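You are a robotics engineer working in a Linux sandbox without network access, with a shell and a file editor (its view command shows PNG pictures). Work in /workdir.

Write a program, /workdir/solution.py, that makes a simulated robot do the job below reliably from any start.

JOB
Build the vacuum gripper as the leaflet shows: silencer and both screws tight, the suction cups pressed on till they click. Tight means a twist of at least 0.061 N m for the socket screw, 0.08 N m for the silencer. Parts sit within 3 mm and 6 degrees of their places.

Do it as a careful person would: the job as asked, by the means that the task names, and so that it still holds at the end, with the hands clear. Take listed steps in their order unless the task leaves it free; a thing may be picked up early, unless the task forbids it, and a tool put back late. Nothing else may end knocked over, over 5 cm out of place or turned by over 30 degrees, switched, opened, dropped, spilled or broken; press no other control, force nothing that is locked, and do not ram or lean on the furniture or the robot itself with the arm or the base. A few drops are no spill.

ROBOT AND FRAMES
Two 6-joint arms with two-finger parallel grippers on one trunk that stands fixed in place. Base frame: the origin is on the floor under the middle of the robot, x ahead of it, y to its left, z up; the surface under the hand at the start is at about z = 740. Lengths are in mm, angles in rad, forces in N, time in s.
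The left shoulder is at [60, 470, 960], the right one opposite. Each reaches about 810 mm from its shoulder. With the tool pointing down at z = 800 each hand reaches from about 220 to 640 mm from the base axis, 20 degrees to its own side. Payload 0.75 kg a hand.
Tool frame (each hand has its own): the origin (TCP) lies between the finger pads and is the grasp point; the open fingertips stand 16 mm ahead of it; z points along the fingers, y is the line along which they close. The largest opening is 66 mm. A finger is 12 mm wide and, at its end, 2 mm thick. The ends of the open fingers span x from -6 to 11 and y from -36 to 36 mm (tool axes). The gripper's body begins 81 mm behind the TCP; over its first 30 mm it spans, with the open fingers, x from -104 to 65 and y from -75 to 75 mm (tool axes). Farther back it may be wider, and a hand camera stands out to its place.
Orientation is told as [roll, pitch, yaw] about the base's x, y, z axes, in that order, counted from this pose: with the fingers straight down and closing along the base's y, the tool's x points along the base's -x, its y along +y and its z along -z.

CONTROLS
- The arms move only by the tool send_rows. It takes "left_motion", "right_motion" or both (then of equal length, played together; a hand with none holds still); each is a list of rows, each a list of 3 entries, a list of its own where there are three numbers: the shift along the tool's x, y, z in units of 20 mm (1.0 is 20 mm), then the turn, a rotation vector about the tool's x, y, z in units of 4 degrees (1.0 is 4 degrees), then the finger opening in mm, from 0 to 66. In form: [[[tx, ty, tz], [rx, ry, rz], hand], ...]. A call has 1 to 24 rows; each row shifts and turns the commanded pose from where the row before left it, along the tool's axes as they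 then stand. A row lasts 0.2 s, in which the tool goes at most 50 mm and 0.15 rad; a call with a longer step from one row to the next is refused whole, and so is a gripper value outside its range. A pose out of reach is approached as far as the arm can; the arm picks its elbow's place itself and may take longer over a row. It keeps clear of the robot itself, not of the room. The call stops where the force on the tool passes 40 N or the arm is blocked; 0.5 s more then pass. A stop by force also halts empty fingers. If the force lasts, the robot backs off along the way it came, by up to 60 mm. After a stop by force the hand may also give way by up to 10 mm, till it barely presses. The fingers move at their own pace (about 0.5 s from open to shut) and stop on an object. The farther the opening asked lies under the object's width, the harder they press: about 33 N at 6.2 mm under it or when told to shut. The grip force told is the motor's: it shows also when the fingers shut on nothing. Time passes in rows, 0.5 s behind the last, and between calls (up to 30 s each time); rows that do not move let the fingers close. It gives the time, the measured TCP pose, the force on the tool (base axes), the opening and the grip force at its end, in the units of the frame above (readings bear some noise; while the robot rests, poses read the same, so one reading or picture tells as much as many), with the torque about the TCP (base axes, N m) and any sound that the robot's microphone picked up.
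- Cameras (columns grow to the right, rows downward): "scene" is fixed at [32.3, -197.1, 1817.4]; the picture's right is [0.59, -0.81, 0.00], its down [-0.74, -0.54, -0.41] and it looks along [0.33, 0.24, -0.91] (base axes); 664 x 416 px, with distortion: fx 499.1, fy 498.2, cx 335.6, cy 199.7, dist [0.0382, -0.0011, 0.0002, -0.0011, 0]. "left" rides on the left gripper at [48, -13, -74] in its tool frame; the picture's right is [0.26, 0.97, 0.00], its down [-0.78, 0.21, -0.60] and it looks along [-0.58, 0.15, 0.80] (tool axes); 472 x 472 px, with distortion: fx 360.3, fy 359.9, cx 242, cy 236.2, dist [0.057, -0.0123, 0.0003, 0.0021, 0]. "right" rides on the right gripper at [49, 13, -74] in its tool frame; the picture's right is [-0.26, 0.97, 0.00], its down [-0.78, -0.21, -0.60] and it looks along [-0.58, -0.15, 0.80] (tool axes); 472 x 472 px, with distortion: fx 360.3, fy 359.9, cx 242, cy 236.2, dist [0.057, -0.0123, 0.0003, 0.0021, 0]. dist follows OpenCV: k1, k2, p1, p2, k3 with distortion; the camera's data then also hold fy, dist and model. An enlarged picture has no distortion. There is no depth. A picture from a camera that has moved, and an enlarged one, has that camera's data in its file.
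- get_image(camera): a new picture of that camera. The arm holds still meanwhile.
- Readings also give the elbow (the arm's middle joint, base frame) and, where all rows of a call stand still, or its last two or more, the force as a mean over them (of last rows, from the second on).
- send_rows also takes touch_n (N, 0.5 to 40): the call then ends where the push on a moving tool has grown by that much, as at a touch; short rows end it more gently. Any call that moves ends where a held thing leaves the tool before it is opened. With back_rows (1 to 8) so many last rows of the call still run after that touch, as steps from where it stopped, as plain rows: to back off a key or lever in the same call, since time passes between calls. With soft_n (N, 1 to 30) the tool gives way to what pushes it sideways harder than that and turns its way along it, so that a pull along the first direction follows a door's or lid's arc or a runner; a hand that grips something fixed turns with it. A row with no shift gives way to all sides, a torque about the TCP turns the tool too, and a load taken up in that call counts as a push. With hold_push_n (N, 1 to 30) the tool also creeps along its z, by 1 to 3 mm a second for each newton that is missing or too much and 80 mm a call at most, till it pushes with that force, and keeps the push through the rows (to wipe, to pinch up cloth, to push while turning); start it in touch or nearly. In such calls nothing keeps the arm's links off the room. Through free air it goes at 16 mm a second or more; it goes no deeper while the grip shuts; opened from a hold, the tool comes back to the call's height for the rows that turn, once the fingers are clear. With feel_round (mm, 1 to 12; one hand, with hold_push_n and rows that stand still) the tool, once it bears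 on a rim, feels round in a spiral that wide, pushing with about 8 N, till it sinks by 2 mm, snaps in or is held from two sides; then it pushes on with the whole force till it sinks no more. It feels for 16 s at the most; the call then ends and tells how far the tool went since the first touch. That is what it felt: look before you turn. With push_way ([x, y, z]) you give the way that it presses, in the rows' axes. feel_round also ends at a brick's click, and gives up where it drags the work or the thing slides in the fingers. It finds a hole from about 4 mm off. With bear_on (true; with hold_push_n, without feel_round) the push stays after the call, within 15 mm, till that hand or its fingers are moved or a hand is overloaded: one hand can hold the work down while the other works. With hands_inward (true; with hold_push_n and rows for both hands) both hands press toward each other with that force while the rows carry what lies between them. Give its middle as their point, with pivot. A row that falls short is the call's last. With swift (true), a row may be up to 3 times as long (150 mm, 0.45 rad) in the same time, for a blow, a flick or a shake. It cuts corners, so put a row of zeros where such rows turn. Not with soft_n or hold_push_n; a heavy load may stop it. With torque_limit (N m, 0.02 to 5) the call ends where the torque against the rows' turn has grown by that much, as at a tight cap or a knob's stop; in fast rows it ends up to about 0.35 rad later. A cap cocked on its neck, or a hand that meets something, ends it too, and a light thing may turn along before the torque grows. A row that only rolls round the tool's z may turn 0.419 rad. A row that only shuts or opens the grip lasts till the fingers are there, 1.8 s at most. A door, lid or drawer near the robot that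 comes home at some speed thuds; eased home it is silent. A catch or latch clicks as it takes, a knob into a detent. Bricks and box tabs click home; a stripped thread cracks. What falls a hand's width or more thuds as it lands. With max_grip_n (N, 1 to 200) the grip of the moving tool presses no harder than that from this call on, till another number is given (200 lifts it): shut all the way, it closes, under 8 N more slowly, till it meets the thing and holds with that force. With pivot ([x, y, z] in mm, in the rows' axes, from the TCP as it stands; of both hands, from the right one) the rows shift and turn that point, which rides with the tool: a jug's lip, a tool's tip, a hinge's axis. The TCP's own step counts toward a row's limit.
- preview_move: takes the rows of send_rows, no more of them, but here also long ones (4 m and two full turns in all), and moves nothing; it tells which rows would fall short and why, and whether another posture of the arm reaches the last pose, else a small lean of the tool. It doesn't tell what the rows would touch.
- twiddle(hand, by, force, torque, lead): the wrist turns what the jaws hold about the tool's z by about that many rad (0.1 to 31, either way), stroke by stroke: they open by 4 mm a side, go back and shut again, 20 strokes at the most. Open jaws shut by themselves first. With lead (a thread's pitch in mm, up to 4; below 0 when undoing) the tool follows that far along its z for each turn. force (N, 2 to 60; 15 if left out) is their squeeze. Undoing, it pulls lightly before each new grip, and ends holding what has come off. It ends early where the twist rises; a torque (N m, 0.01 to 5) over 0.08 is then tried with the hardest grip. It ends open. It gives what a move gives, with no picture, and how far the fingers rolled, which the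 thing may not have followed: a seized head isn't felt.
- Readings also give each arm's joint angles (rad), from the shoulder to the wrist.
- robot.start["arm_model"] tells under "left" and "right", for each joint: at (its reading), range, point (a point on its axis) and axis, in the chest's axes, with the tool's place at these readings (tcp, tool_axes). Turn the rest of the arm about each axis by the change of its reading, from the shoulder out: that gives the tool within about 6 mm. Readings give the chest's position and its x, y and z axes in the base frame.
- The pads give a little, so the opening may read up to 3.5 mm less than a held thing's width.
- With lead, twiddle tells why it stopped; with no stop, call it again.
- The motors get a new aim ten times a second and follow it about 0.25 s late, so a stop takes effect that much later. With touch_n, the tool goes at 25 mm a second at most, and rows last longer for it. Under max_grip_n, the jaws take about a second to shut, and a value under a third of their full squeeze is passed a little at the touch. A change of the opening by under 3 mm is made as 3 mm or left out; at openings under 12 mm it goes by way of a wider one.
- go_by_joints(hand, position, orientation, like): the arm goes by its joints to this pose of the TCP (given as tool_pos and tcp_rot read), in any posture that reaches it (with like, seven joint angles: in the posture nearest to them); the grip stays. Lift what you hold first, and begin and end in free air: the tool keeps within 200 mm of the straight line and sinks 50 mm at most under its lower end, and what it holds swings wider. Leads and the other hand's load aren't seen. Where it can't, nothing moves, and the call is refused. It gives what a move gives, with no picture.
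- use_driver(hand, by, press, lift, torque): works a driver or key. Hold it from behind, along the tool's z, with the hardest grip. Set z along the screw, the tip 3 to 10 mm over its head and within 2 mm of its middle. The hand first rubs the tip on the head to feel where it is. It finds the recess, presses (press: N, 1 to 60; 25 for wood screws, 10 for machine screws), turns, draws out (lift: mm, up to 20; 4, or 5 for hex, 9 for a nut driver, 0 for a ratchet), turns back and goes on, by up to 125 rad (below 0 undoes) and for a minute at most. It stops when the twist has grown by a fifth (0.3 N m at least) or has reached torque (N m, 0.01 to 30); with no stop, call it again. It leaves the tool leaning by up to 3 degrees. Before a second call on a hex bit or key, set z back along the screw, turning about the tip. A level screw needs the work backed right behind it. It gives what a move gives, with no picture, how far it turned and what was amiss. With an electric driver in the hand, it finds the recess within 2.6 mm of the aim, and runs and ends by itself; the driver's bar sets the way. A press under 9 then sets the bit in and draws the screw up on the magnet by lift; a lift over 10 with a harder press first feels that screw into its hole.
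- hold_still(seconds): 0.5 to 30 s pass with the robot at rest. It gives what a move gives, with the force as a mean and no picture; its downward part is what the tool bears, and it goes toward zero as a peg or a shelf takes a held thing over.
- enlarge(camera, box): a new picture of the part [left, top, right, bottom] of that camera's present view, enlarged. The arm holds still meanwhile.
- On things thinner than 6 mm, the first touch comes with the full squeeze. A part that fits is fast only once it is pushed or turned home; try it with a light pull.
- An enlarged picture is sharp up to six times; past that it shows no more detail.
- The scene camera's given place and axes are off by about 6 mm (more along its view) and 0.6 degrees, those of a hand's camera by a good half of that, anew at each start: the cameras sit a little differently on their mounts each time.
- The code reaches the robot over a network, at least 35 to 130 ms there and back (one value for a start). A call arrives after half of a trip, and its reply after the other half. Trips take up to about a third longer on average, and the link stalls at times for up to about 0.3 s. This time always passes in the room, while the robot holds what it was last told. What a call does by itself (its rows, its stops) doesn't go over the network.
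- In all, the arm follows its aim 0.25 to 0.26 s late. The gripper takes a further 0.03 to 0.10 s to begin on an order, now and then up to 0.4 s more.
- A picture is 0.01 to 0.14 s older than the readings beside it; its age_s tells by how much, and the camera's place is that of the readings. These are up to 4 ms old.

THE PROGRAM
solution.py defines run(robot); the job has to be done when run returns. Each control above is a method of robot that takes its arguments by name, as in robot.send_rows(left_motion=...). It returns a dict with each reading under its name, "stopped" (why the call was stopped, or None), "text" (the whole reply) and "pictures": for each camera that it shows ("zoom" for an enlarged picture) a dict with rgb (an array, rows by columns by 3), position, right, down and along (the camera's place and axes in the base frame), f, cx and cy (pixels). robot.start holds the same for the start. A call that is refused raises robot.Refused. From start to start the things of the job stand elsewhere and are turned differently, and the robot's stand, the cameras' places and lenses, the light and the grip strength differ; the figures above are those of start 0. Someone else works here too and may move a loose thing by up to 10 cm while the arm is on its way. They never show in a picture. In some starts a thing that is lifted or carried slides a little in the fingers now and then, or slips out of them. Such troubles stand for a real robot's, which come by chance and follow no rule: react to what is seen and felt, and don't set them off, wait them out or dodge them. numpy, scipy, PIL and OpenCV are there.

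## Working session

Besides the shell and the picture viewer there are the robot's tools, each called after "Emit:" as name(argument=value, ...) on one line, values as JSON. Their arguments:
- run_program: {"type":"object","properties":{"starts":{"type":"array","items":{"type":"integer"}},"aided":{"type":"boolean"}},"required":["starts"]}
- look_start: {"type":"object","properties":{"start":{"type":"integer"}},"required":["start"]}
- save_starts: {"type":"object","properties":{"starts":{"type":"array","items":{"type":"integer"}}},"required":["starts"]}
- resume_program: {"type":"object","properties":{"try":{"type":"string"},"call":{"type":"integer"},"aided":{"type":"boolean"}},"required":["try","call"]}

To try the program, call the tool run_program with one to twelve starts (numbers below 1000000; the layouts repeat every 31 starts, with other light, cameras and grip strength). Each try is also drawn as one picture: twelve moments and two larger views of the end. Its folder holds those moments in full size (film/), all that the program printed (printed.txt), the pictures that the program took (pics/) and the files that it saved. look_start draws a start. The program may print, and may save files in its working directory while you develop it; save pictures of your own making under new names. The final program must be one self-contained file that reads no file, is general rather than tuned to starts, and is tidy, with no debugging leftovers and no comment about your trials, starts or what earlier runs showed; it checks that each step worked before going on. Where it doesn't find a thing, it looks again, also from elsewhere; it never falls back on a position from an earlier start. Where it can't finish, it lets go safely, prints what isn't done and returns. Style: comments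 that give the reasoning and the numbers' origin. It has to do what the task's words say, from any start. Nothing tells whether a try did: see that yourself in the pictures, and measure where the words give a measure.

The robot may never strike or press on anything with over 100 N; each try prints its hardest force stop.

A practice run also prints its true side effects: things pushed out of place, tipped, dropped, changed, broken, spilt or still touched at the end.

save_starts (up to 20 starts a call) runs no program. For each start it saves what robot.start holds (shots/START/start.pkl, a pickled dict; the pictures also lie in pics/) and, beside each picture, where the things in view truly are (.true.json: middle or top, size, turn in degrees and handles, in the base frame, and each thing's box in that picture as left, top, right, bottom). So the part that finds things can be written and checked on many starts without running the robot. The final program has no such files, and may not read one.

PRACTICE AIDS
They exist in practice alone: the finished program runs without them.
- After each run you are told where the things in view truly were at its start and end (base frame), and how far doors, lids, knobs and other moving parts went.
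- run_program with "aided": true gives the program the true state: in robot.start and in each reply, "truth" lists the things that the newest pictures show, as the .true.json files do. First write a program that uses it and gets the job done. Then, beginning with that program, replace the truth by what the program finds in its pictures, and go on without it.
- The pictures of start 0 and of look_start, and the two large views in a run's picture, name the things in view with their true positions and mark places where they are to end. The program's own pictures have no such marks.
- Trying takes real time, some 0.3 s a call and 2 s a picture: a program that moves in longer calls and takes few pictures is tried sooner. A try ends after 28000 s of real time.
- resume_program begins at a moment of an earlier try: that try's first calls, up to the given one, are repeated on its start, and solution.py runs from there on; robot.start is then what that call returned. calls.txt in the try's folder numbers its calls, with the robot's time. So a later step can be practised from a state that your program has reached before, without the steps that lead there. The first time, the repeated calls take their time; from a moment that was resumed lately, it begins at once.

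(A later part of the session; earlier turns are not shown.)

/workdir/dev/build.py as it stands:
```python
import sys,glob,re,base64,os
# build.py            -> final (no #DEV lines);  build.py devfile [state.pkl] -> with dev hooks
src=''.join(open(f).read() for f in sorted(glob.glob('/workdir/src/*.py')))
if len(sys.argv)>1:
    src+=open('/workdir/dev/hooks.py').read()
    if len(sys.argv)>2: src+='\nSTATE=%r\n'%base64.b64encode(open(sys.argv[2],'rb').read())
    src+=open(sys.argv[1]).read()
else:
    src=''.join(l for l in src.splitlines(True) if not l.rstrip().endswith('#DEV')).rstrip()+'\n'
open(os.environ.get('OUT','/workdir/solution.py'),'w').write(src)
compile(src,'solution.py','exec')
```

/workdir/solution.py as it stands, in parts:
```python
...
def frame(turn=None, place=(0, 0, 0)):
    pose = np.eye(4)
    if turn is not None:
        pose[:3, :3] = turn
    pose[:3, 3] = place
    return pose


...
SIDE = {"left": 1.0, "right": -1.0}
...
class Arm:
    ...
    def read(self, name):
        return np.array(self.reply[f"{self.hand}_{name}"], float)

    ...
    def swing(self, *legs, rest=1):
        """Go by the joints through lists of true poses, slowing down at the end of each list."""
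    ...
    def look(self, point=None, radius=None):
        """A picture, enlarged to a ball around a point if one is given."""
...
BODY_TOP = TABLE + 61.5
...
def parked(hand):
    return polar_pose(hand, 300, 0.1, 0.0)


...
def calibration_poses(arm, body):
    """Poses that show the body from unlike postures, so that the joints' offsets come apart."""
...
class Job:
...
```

View /workdir/tmp/m1.png

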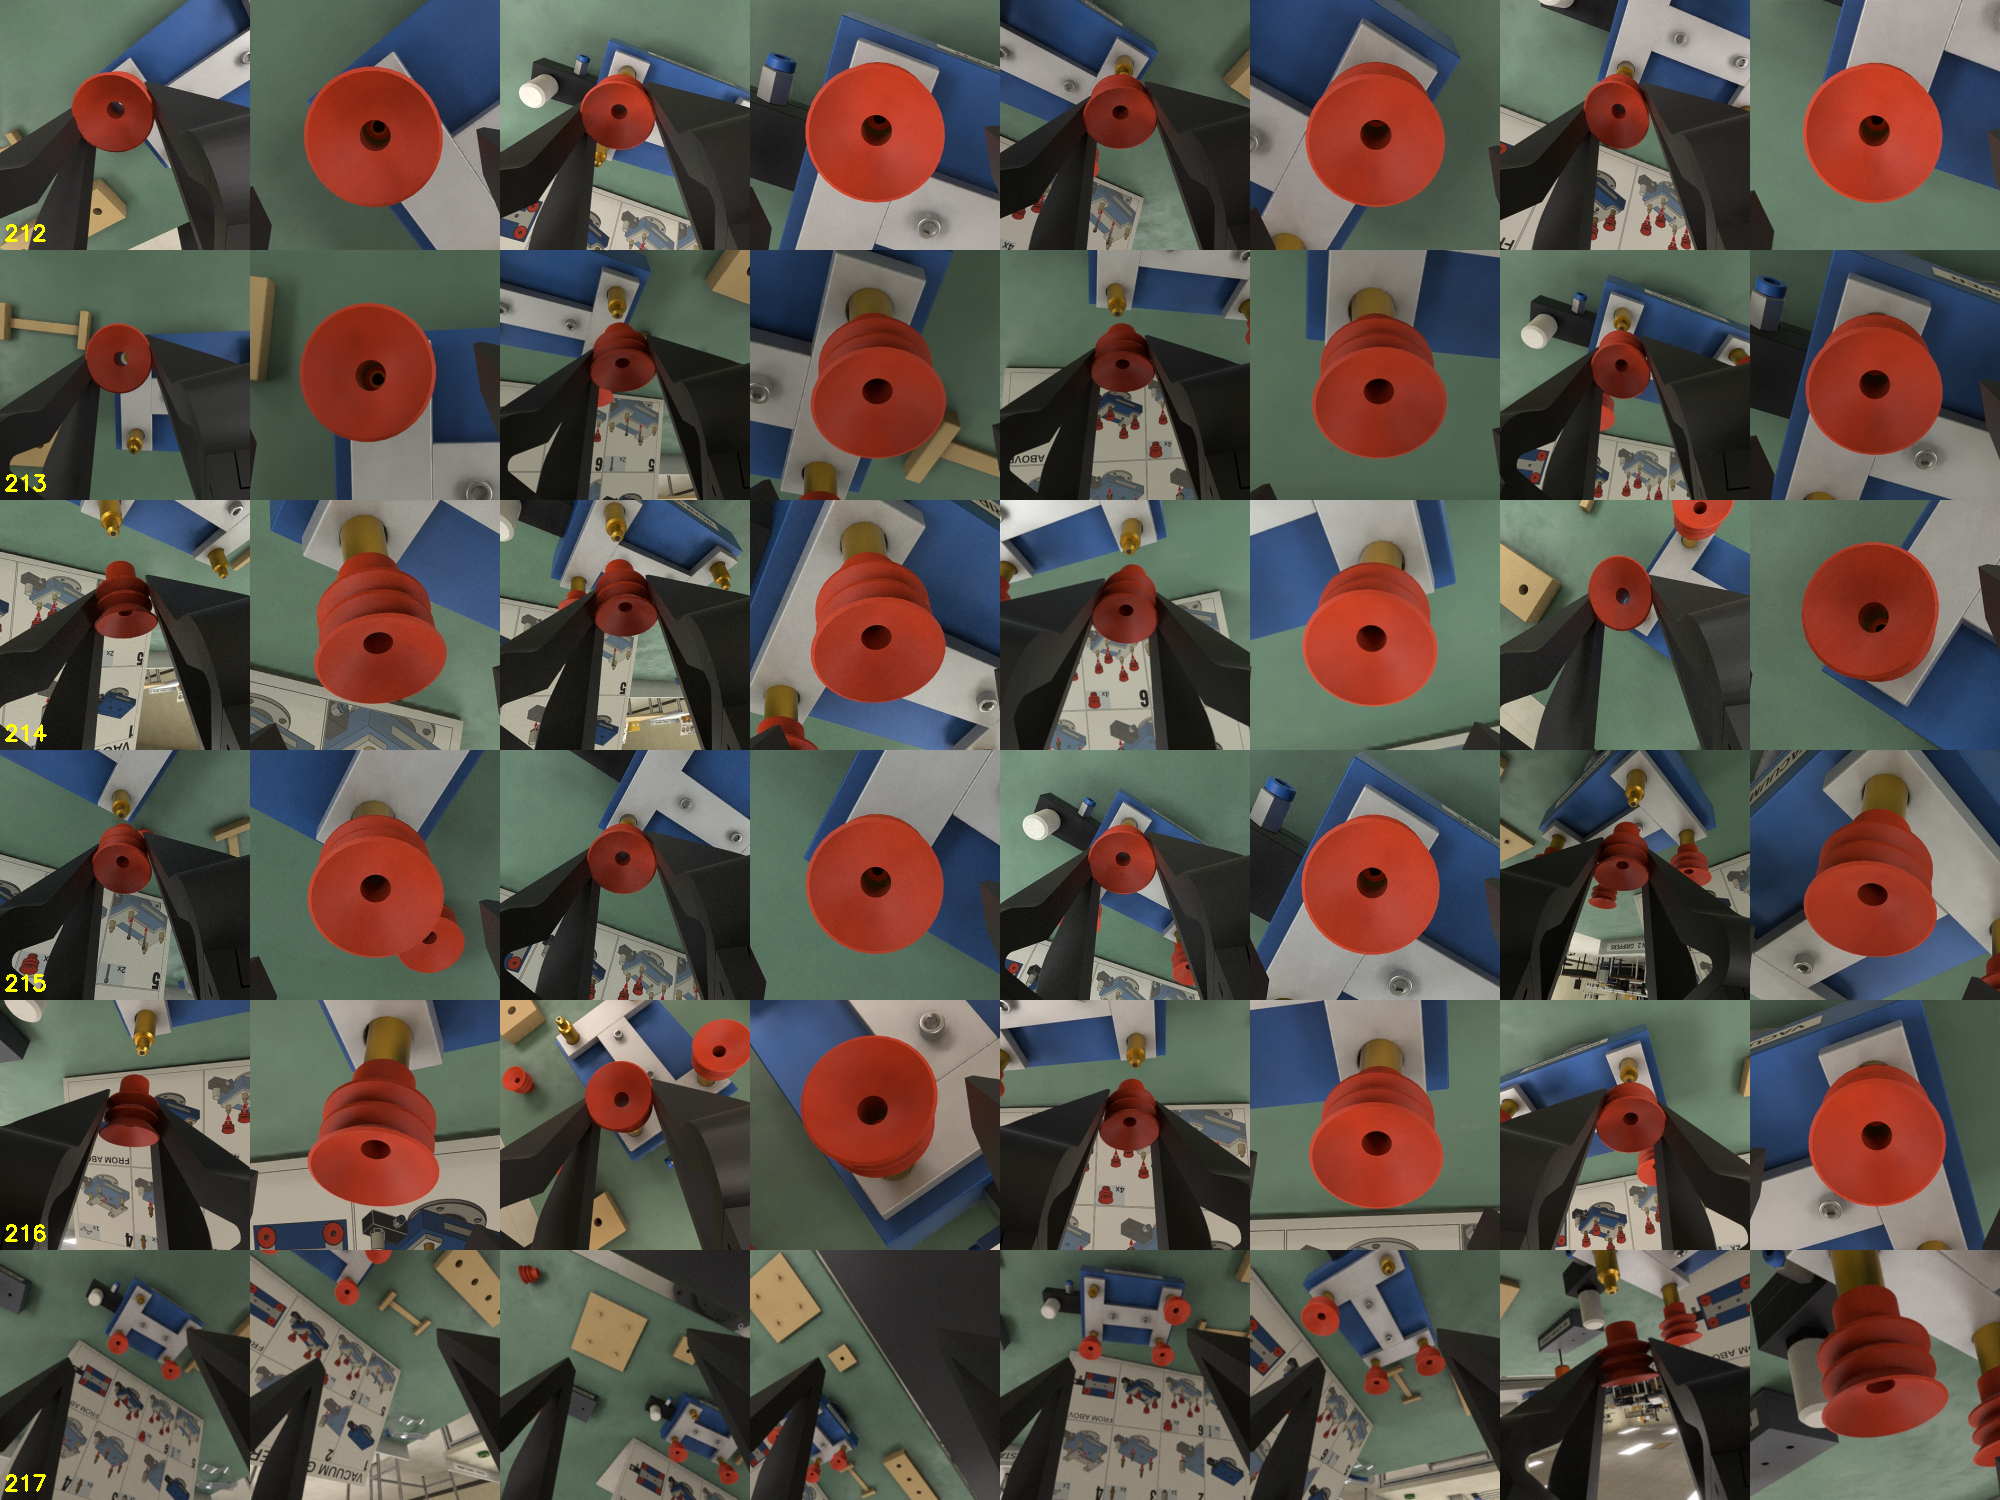

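View /workdir/tmp/m2.png

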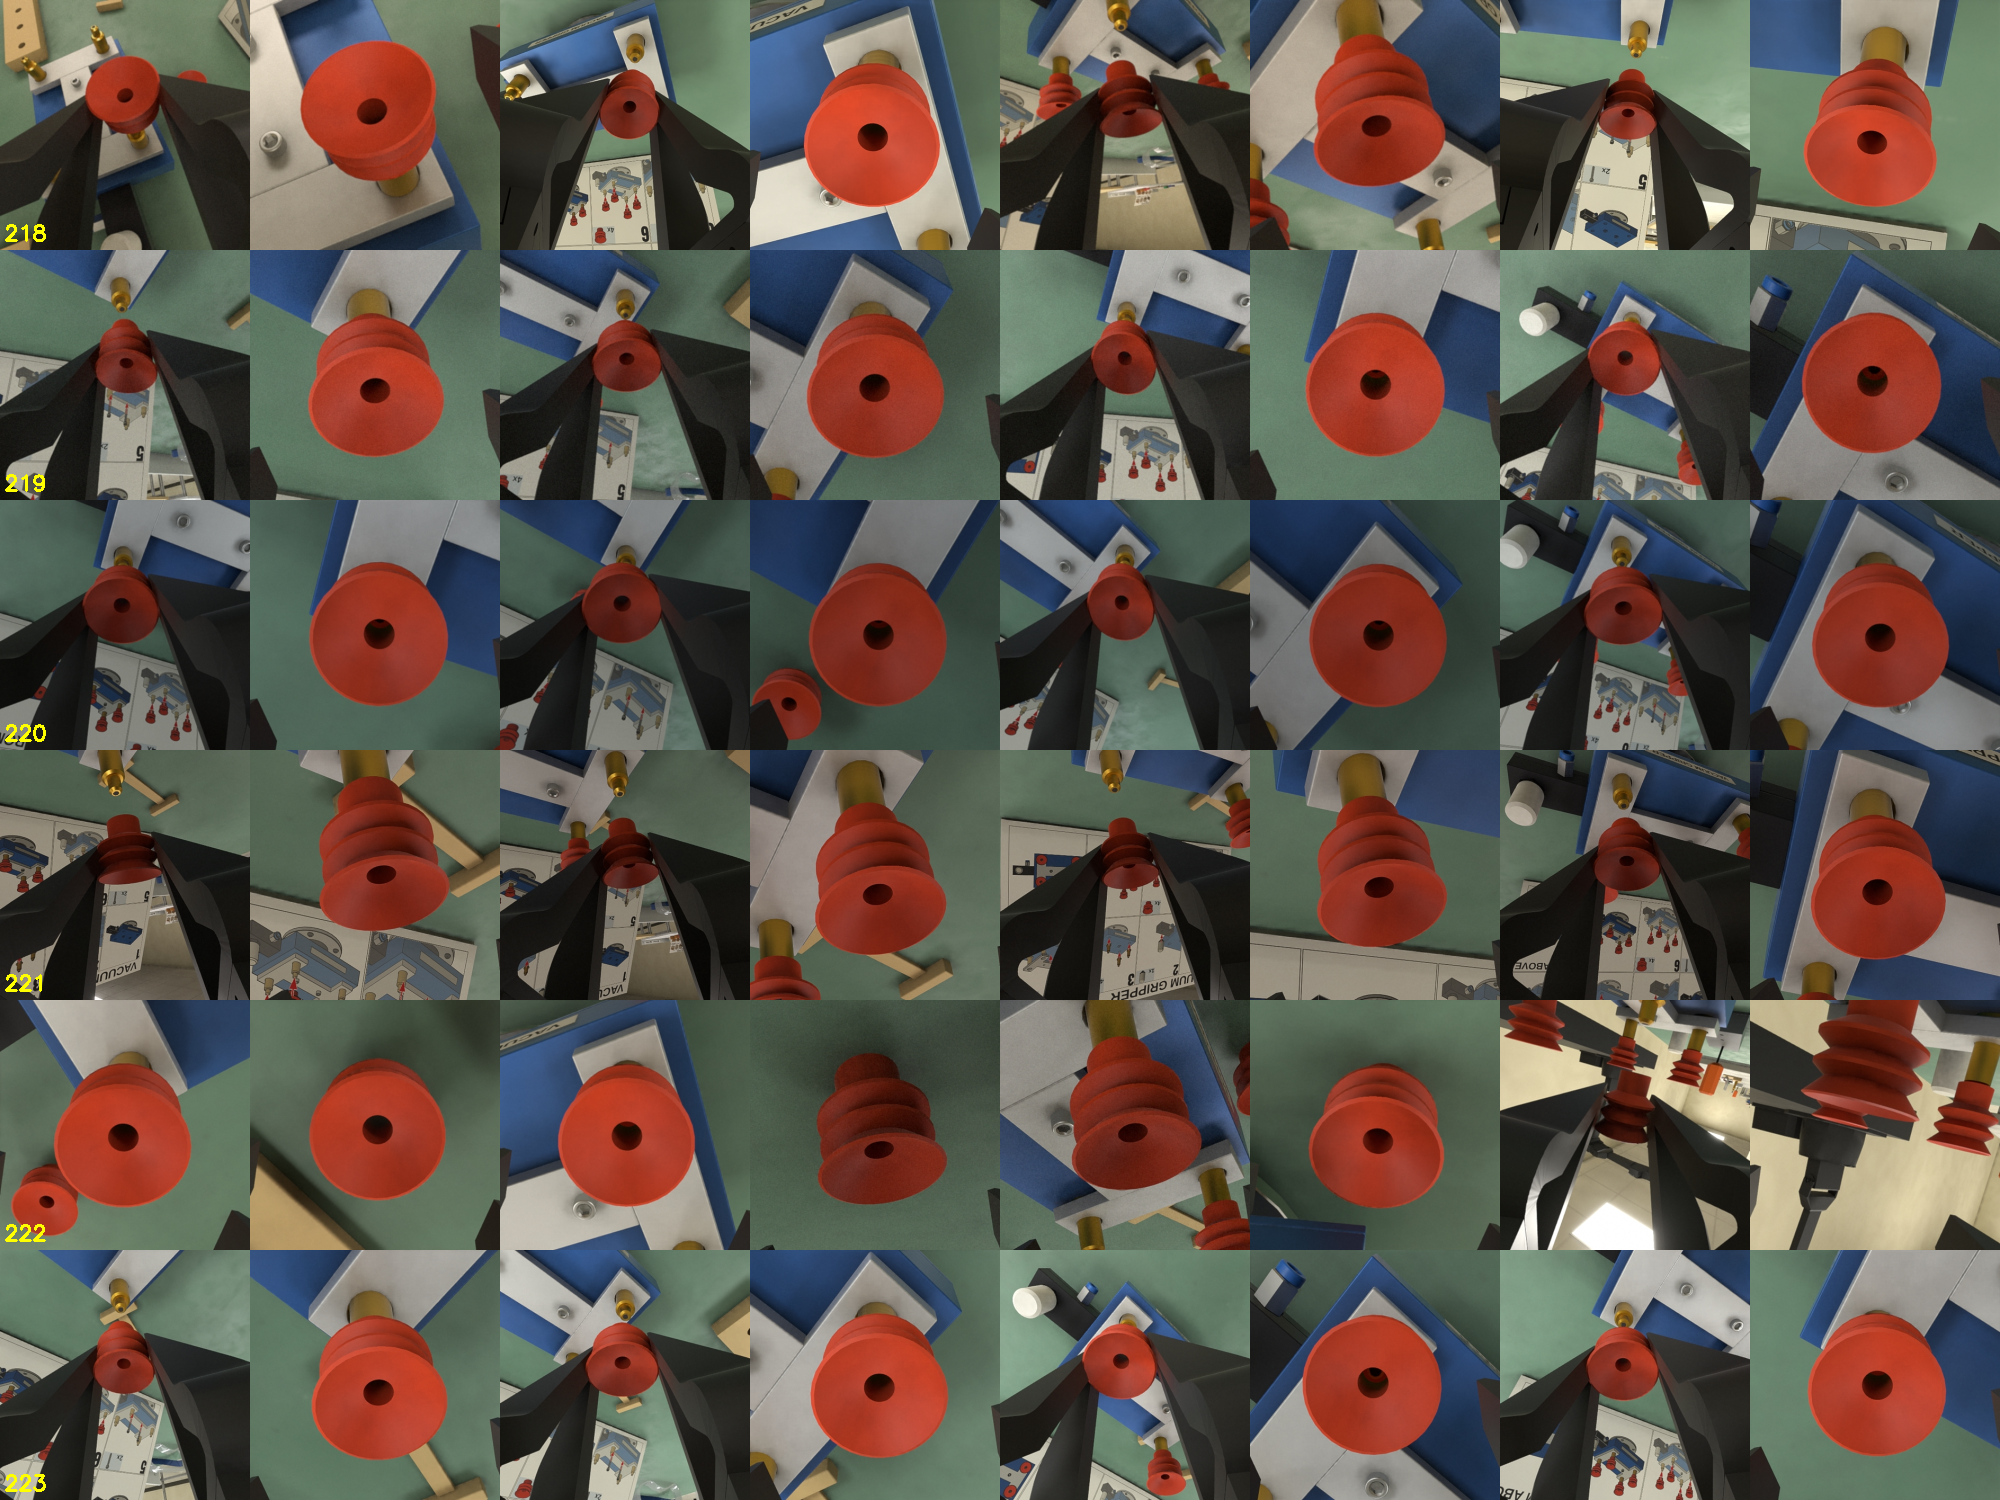

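```bash
cd /workdir && cat > tmp/t56.py <<'E'
import sys,glob,cv2,numpy as np,os,json
d='/workdir/runs/036_start217'
fs=sorted(glob.glob(d+'/pics/*_zoom.png'),key=lambda f:int(os.path.basename(f).split('_')[0]))
ims=[]
for f in fs:
    j=json.load(open(f[:-3]+'json')); R=np.array([j['right'],j['down'],j['along']]); p=R@(np.array([250,-468,754])-j['position'])
    u=j['cx']+j['f']*p[0]/p[2]; v=j['cy']+j['f']*p[1]/p[2]
    near=np.hypot(j['position'][0]-270,j['position'][1]+468)<150 and j['position'][2]<950
    if near or p[2]>0 and 0<u<472 and 0<v<400:
        im=cv2.resize(cv2.imread(f),(260,260),interpolation=cv2.INTER_AREA); cv2.putText(im,os.path.basename(f)[:-9],(4,250),0,.7,(0,255,255),2); ims.append(im); print(os.path.basename(f),j['position'])
while len(ims)%6: ims.append(ims[0]*0)
cv2.imwrite('/workdir/tmp/m.png',np.vstack([np.hstack(ims[i:i+6]) for i in range(0,len(ims),6)]))
E
python3 tmp/t56.py
```

```text
004_zoom.png [187.9, 151.4, 1121.7]
036_zoom.png [295.8, -468.9, 1133.9]
038_zoom.png [256.1, -335.6, 1136.3]
045_zoom.png [437.0, 199.1, 1001.5]
614_zoom.png [300.9, -450.5, 888.9]
615_zoom.png [300.9, -450.5, 888.9]
659_zoom.png [218.1, -454.2, 892.3]
660_zoom.png [218.1, -454.2, 892.3]
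663_zoom.png [140.8, 137.0, 1121.8]
679_zoom.png [443.5, 203.7, 1001.9]
682_zoom.png [280.9, 175.2, 987.1]
688_zoom.png [335.2, 93.2, 1014.3]
701_zoom.png [295.7, -438.8, 1136.3]
703_zoom.png [236.0, -312.5, 1132.5]
719_zoom.png [291.3, -549.8, 886.8]
720_zoom.png [291.3, -549.8, 886.8]
```

View /workdir/tmp/m.png

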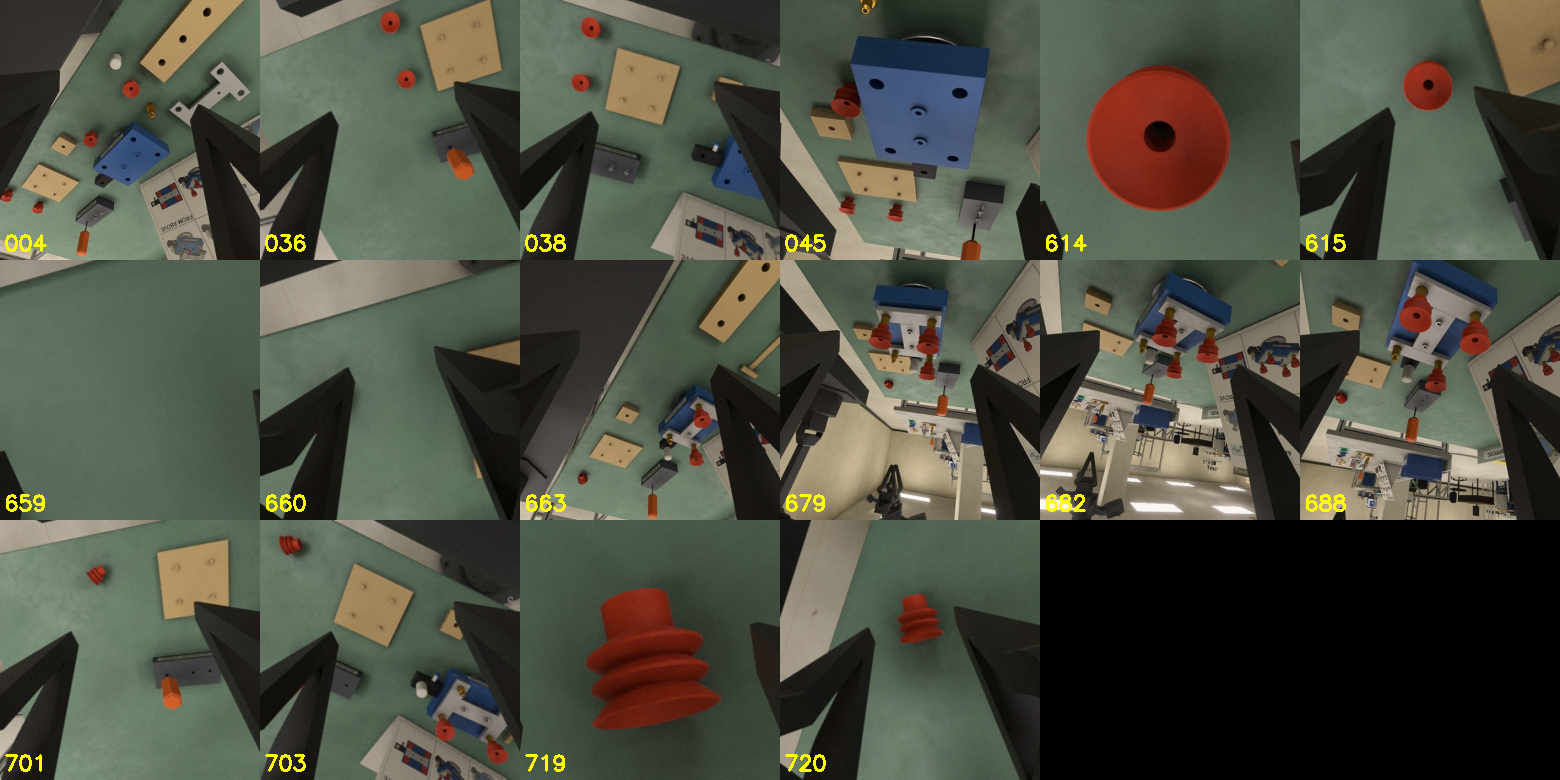

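```bash
cd /workdir && cat > tmp/t57.py <<'E'
import sys,glob,cv2,numpy as np,os,json
ims=[]
for s in (214,221):
    fs=sorted(glob.glob('/workdir/runs/036_start%d/pics/*_zoom.png'%s),key=lambda f:int(os.path.basename(f).split('_')[0]))[-21:]
    def blue(f):
        im=cv2.imread(f).astype(int); return ((im[...,0]>im[...,2]+30)&(im[...,0]>im[...,1]+10)).mean()
    for f in [f for f in fs if blue(f)>0.02 and json.load(open(f[:-3]+'json'))['f']<500][:5]:
        im=cv2.resize(cv2.imread(f),(380,380),interpolation=cv2.INTER_AREA); cv2.putText(im,'%d %s'%(s,os.path.basename(f)[:-9]),(4,370),0,.7,(0,255,255),2); ims.append(im)
    while len(ims)%5: ims.append(ims[0]*0)
cv2.imwrite('/workdir/tmp/m.png',np.vstack([np.hstack(ims[i:i+5]) for i in range(0,len(ims),5)]))
E
python3 tmp/t57.py; grep -il "thud\|stopped" runs/036*/calls.txt; awk '{print $4}' runs/036*/calls.txt | sort | uniq -c; cat runs/036*/printed.txt | sort | uniq -c
```

```text
   1155 enlarge
   7621 send_rows
      3 Looking again: something has been moved.
     12 The vacuum gripper is built.
```

View /workdir/tmp/m.png

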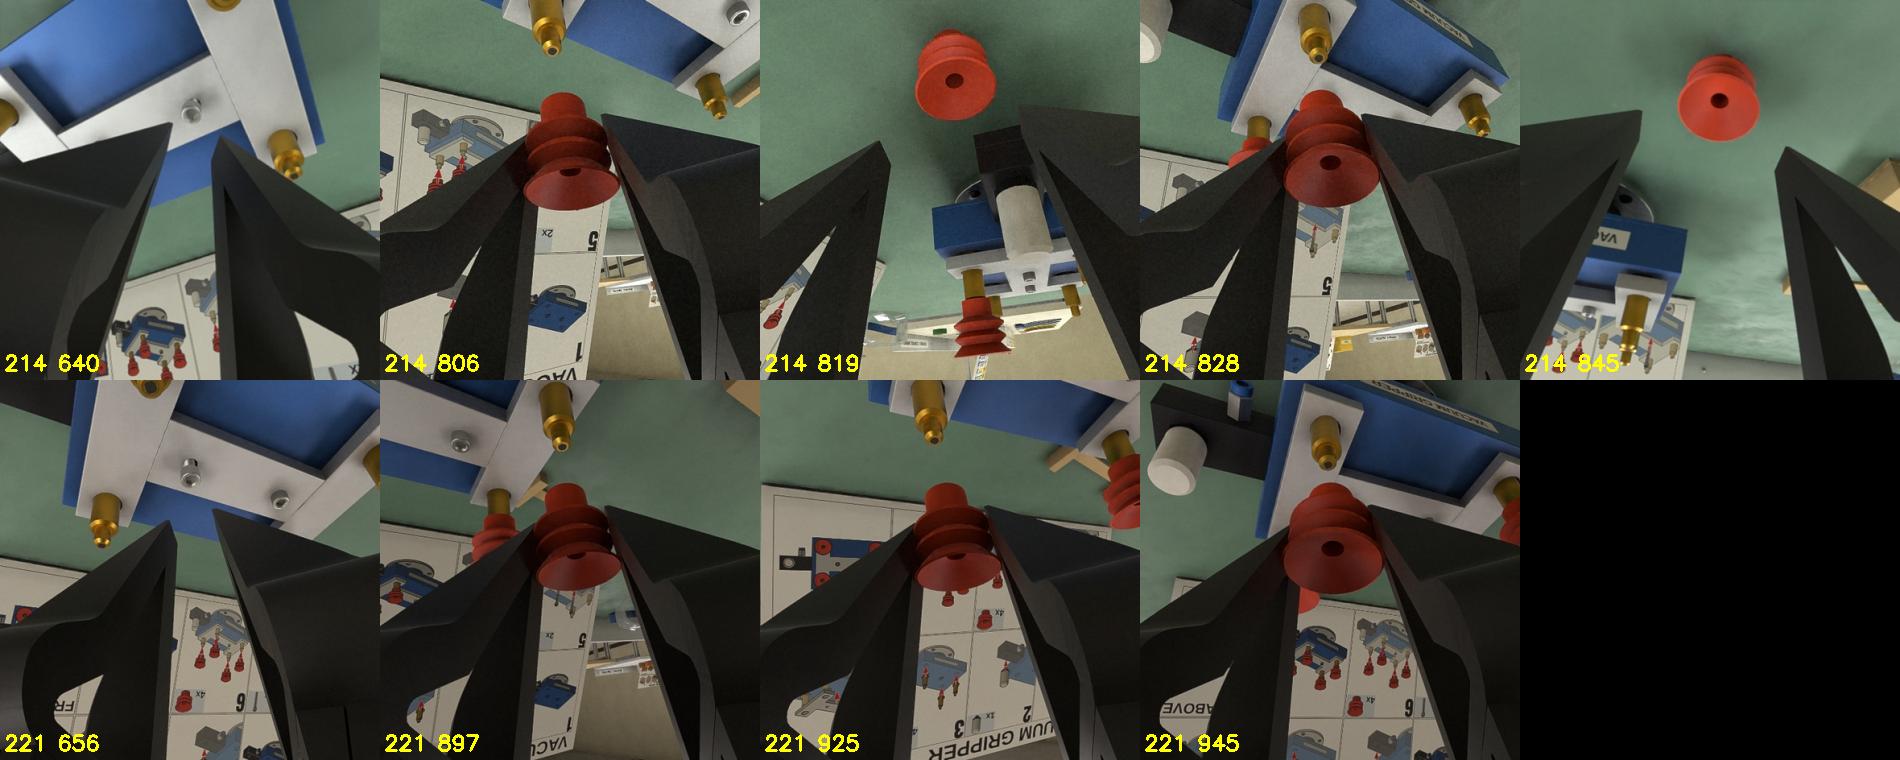

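```bash
cd /workdir && python3 - <<'E'
import glob,cv2,numpy as np,os
fs=sorted(glob.glob('/workdir/runs/036_start221/pics/*_zoom.png'),key=lambda f:int(os.path.basename(f).split('_')[0]))[-20:]
ims=[cv2.putText(cv2.resize(cv2.imread(f),(250,250),interpolation=cv2.INTER_AREA),os.path.basename(f)[:-9],(4,240),0,.7,(0,255,255),2) for f in fs]
cv2.imwrite('tmp/m.png',np.vstack([np.hstack(ims[i:i+5]) for i in range(0,20,5)]))
E
```

```text
(no output)
```

View /workdir/tmp/m.png

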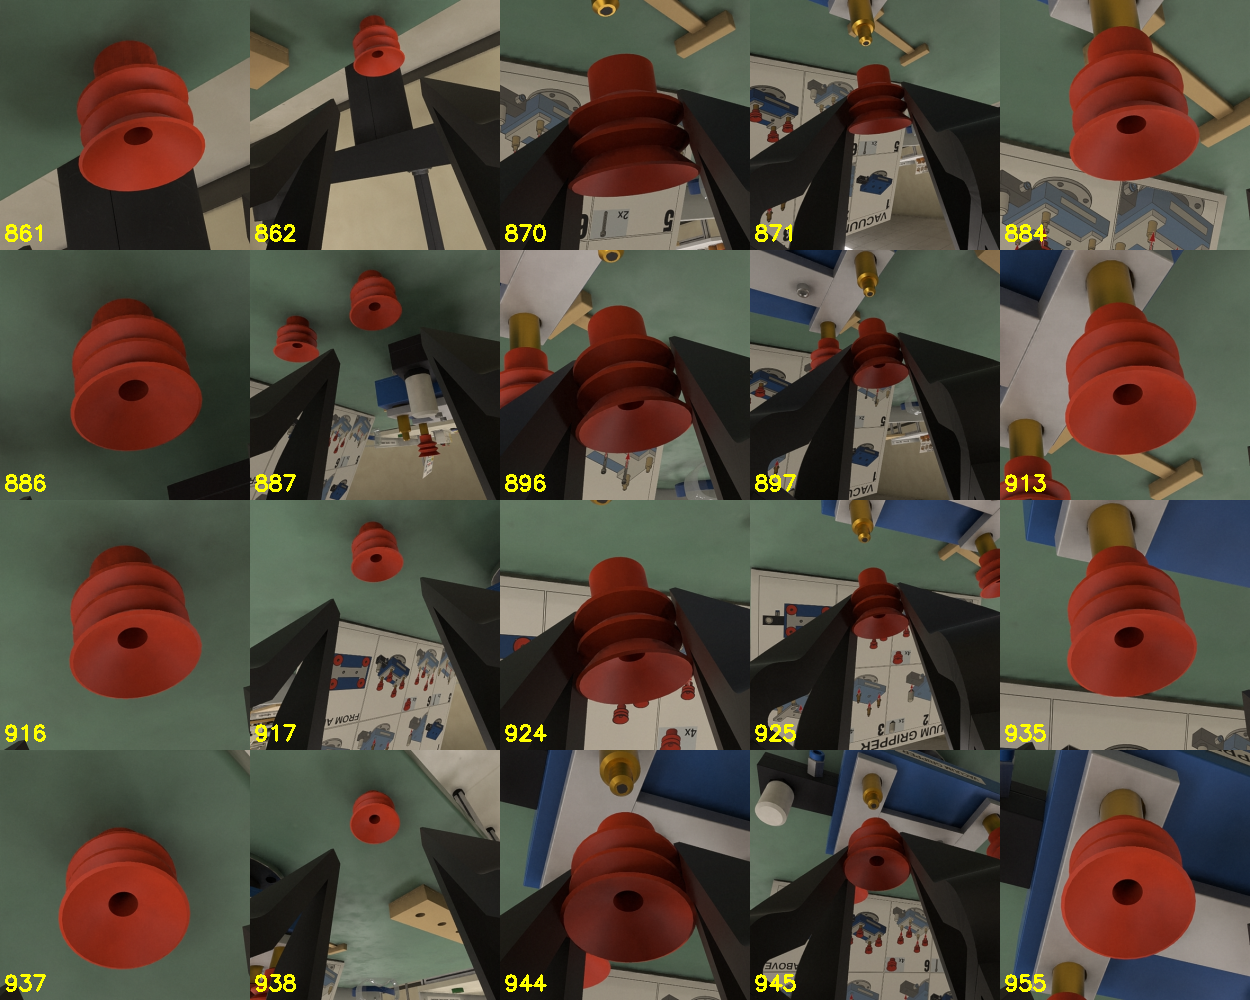

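```bash
cd /workdir; tail -1 runs/036_start221/calls.txt; cat solution_036.py > solution.py; cat >> solution.py <<'E'


def run(robot):
    job = Job(robot)
    for arm in job.arms[::-1]:
        for pose in list(calibration_poses(arm, frame(place=(545, -50, BODY_TOP))))[3:]:
            arm.swing([pose])
            reply = robot.get_image(camera=arm.hand)
            print([(t['name'], t['centre'], t.get('tilt')) for t in reply['truth'] if 'socket' in t['name']])
        arm.look(np.array([545, -50, 815.]), 80)
        arm.swing([parked(arm.hand)])
E
```

```text
898 1424.3 s send_rows
```

Emit:
resume_program(try="036_start221", call=898, aided=true)

```text
start 221: the program crashed; ended at 1424 s after 0 calls; force stops 0; side effects: none; picture: runs/037_start221/film.png
truly, at the start (base frame, mm): brass stem middle [569.0, 348.0, 766.0], turned -65.0 degrees; brass stem middle [484.0, -165.0, 766.0], turned 175.0 degrees; brass stem middle [419.0, 62.0, 766.0], turned -138.0 degrees; brass stem middle [402.0, -60.0, 766.0], turned -165.0 degrees; keeper middle [659.0, 106.0, 756.0], turned -106.0 degrees; suction cup middle [374.0, -227.0, 754.0], turned -108.0 degrees; suction cup middle [553.0, -212.0, 754.0], turned -6.0 degrees; suction cup middle [622.0, -205.0, 754.0], turned 44.0 degrees; suction cup middle [652.0, -89.0, 754.0], turned -69.0 degrees; silencer middle [482.0, -423.0, 761.0], turned 113.0 degrees; stem board middle [460.0, 220.0, 751.0], turned -90.0 degrees; silencer block middle [420.0, -150.0, 747.0], turned -90.0 degrees; keeper rest middle [659.0, 106.0, 746.0], turned -106.0 degrees
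truly, at the end (base frame, mm): brass stem middle [579.0, 2.0, 812.0], turned -11.0 degrees; brass stem middle [511.0, -102.0, 812.0], turned 171.0 degrees; brass stem middle [511.0, 2.0, 812.0], turned -169.0 degrees; brass stem middle [579.0, -102.0, 812.0], turned -147.0 degrees; keeper middle [544.0, -50.0, 809.0], turned -90.0 degrees; suction cup middle [579.0, 2.0, 844.0], turned 141.0 degrees; suction cup middle [511.0, 2.0, 844.0], turned -41.0 degrees; suction cup middle [579.0, -102.0, 844.0], turned 20.0 degrees; suction cup middle [511.0, -102.0, 844.0], turned -145.0 degrees; silencer middle [545.0, -162.0, 806.0], turned 142.0 degrees; peg board middle [460.0, -310.0, 747.0], turned -90.0 degrees; hex driver middle [629.0, -412.0, 807.0], turned -73.0 degrees; stem board middle [460.0, 220.0, 751.0], turned -90.0 degrees; screw block middle [618.0, -375.0, 755.0], turned -73.0 degrees; silencer block middle [420.0, -150.0, 747.0], turned -90.0 degrees
Traceback (most recent call last):
  File "solution.py", line 2268, in run
    job = Job(robot)
  File "solution.py", line 2158, in __init__
    self.arms = left, right = [Arm(robot, hand) for hand in SIDE]
                               ~~~^^^^^^^^^^^^^
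  File "solution.py", line 204, in __init__
    self.given_mount = inverse(read) @ given_pose(robot.start["pictures"][hand])
                                                  ~~~~~~~~~~~~~~~~~~~~~~~^^^^^^
KeyError: 'left'
```

```bash
cd /workdir && python3 - <<'E'
s=open('solution.py').read()
s=s.replace("""    job = Job(robot)
    for arm in job.arms[::-1]:""","""    robot.start['pictures'] = {h: robot.get_image(camera=h)['pictures'][h] for h in SIDE}
    job = Job(robot)
    for arm in job.arms[::-1]:""")
open('solution.py','w').write(s)
E
tail -12 solution.py
```

```text
def run(robot):
    robot.start['pictures'] = {h: robot.get_image(camera=h)['pictures'][h] for h in SIDE}
    job = Job(robot)
    for arm in job.arms[::-1]:
        for pose in list(calibration_poses(arm, frame(place=(545, -50, BODY_TOP))))[3:]:
            arm.swing([pose])
            reply = robot.get_image(camera=arm.hand)
            print([(t['name'], t['centre'], t.get('tilt')) for t in reply['truth'] if 'socket' in t['name']])
        arm.look(np.array([545, -50, 815.]), 80)
        arm.swing([parked(arm.hand)])
```

Emit:
resume_program(try="036_start221", call=898, aided=true)

```text
start 221: the program ran to its end; ended at 1442 s after 14 calls; force stops 0; side effects: none; picture: runs/038_start221/film.png
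truly, at the start (base frame, mm): brass stem middle [569.0, 348.0, 766.0], turned -65.0 degrees; brass stem middle [484.0, -165.0, 766.0], turned 175.0 degrees; brass stem middle [419.0, 62.0, 766.0], turned -138.0 degrees; brass stem middle [402.0, -60.0, 766.0], turned -165.0 degrees; keeper middle [659.0, 106.0, 756.0], turned -106.0 degrees; suction cup middle [374.0, -227.0, 754.0], turned -108.0 degrees; suction cup middle [553.0, -212.0, 754.0], turned -6.0 degrees; suction cup middle [622.0, -205.0, 754.0], turned 44.0 degrees; suction cup middle [652.0, -89.0, 754.0], turned -69.0 degrees; silencer middle [482.0, -423.0, 761.0], turned 113.0 degrees; stem board middle [460.0, 220.0, 751.0], turned -90.0 degrees; silencer block middle [420.0, -150.0, 747.0], turned -90.0 degrees; keeper rest middle [659.0, 106.0, 746.0], turned -106.0 degrees
truly, at the end (base frame, mm): brass stem middle [579.0, 2.0, 812.0], turned -11.0 degrees; brass stem middle [511.0, -102.0, 812.0], turned 171.0 degrees; brass stem middle [511.0, 2.0, 812.0], turned -169.0 degrees; brass stem middle [579.0, -102.0, 812.0], turned -147.0 degrees; keeper middle [544.0, -50.0, 809.0], turned -90.0 degrees; suction cup middle [579.0, 2.0, 844.0], turned 141.0 degrees; suction cup middle [511.0, 2.0, 844.0], turned -41.0 degrees; suction cup middle [579.0, -102.0, 844.0], turned 20.0 degrees; suction cup middle [511.0, -102.0, 844.0], turned -145.0 degrees; socket screw middle [545.0, -26.0, 799.0], turned -28.0 degrees; socket screw middle [545.0, -74.0, 799.0], turned -25.0 degrees; silencer middle [545.0, -162.0, 806.0], turned 142.0 degrees; hex driver middle [629.0, -412.0, 807.0], turned -73.0 degrees; peg board middle [460.0, -310.0, 747.0], turned -90.0 degrees; stem board middle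 [460.0, 220.0, 751.0], turned -90.0 degrees; screw block middle [618.0, -375.0, 755.0], turned -73.0 degrees
[('socket screw', [545.0, -26.0, 799.0], 0), ('socket screw', [545.0, -74.0, 799.0], 0)]
[('socket screw', [545.0, -26.0, 799.0], 0)]
[('socket screw', [545.0, -26.0, 799.0], 0), ('socket screw', [545.0, -74.0, 799.0], 0)]
[('socket screw', [545.0, -26.0, 799.0], 0), ('socket screw', [545.0, -74.0, 799.0], 0)]
```

```bash
cd /workdir && cp solution_036.py solution.py && python3 dev/build.py && cmp solution.py solution_036.py; tail -9 solution.py
```

```text
def run(robot):
    job = Job(robot)
    job.work()
    for arm in job.arms if job.bench else []:
        persist(park, arm, job.bench)
    steps = job.left_to_do()
    print(f"Not done: {', '.join(steps)}." if steps else "The vacuum gripper is built.")
```

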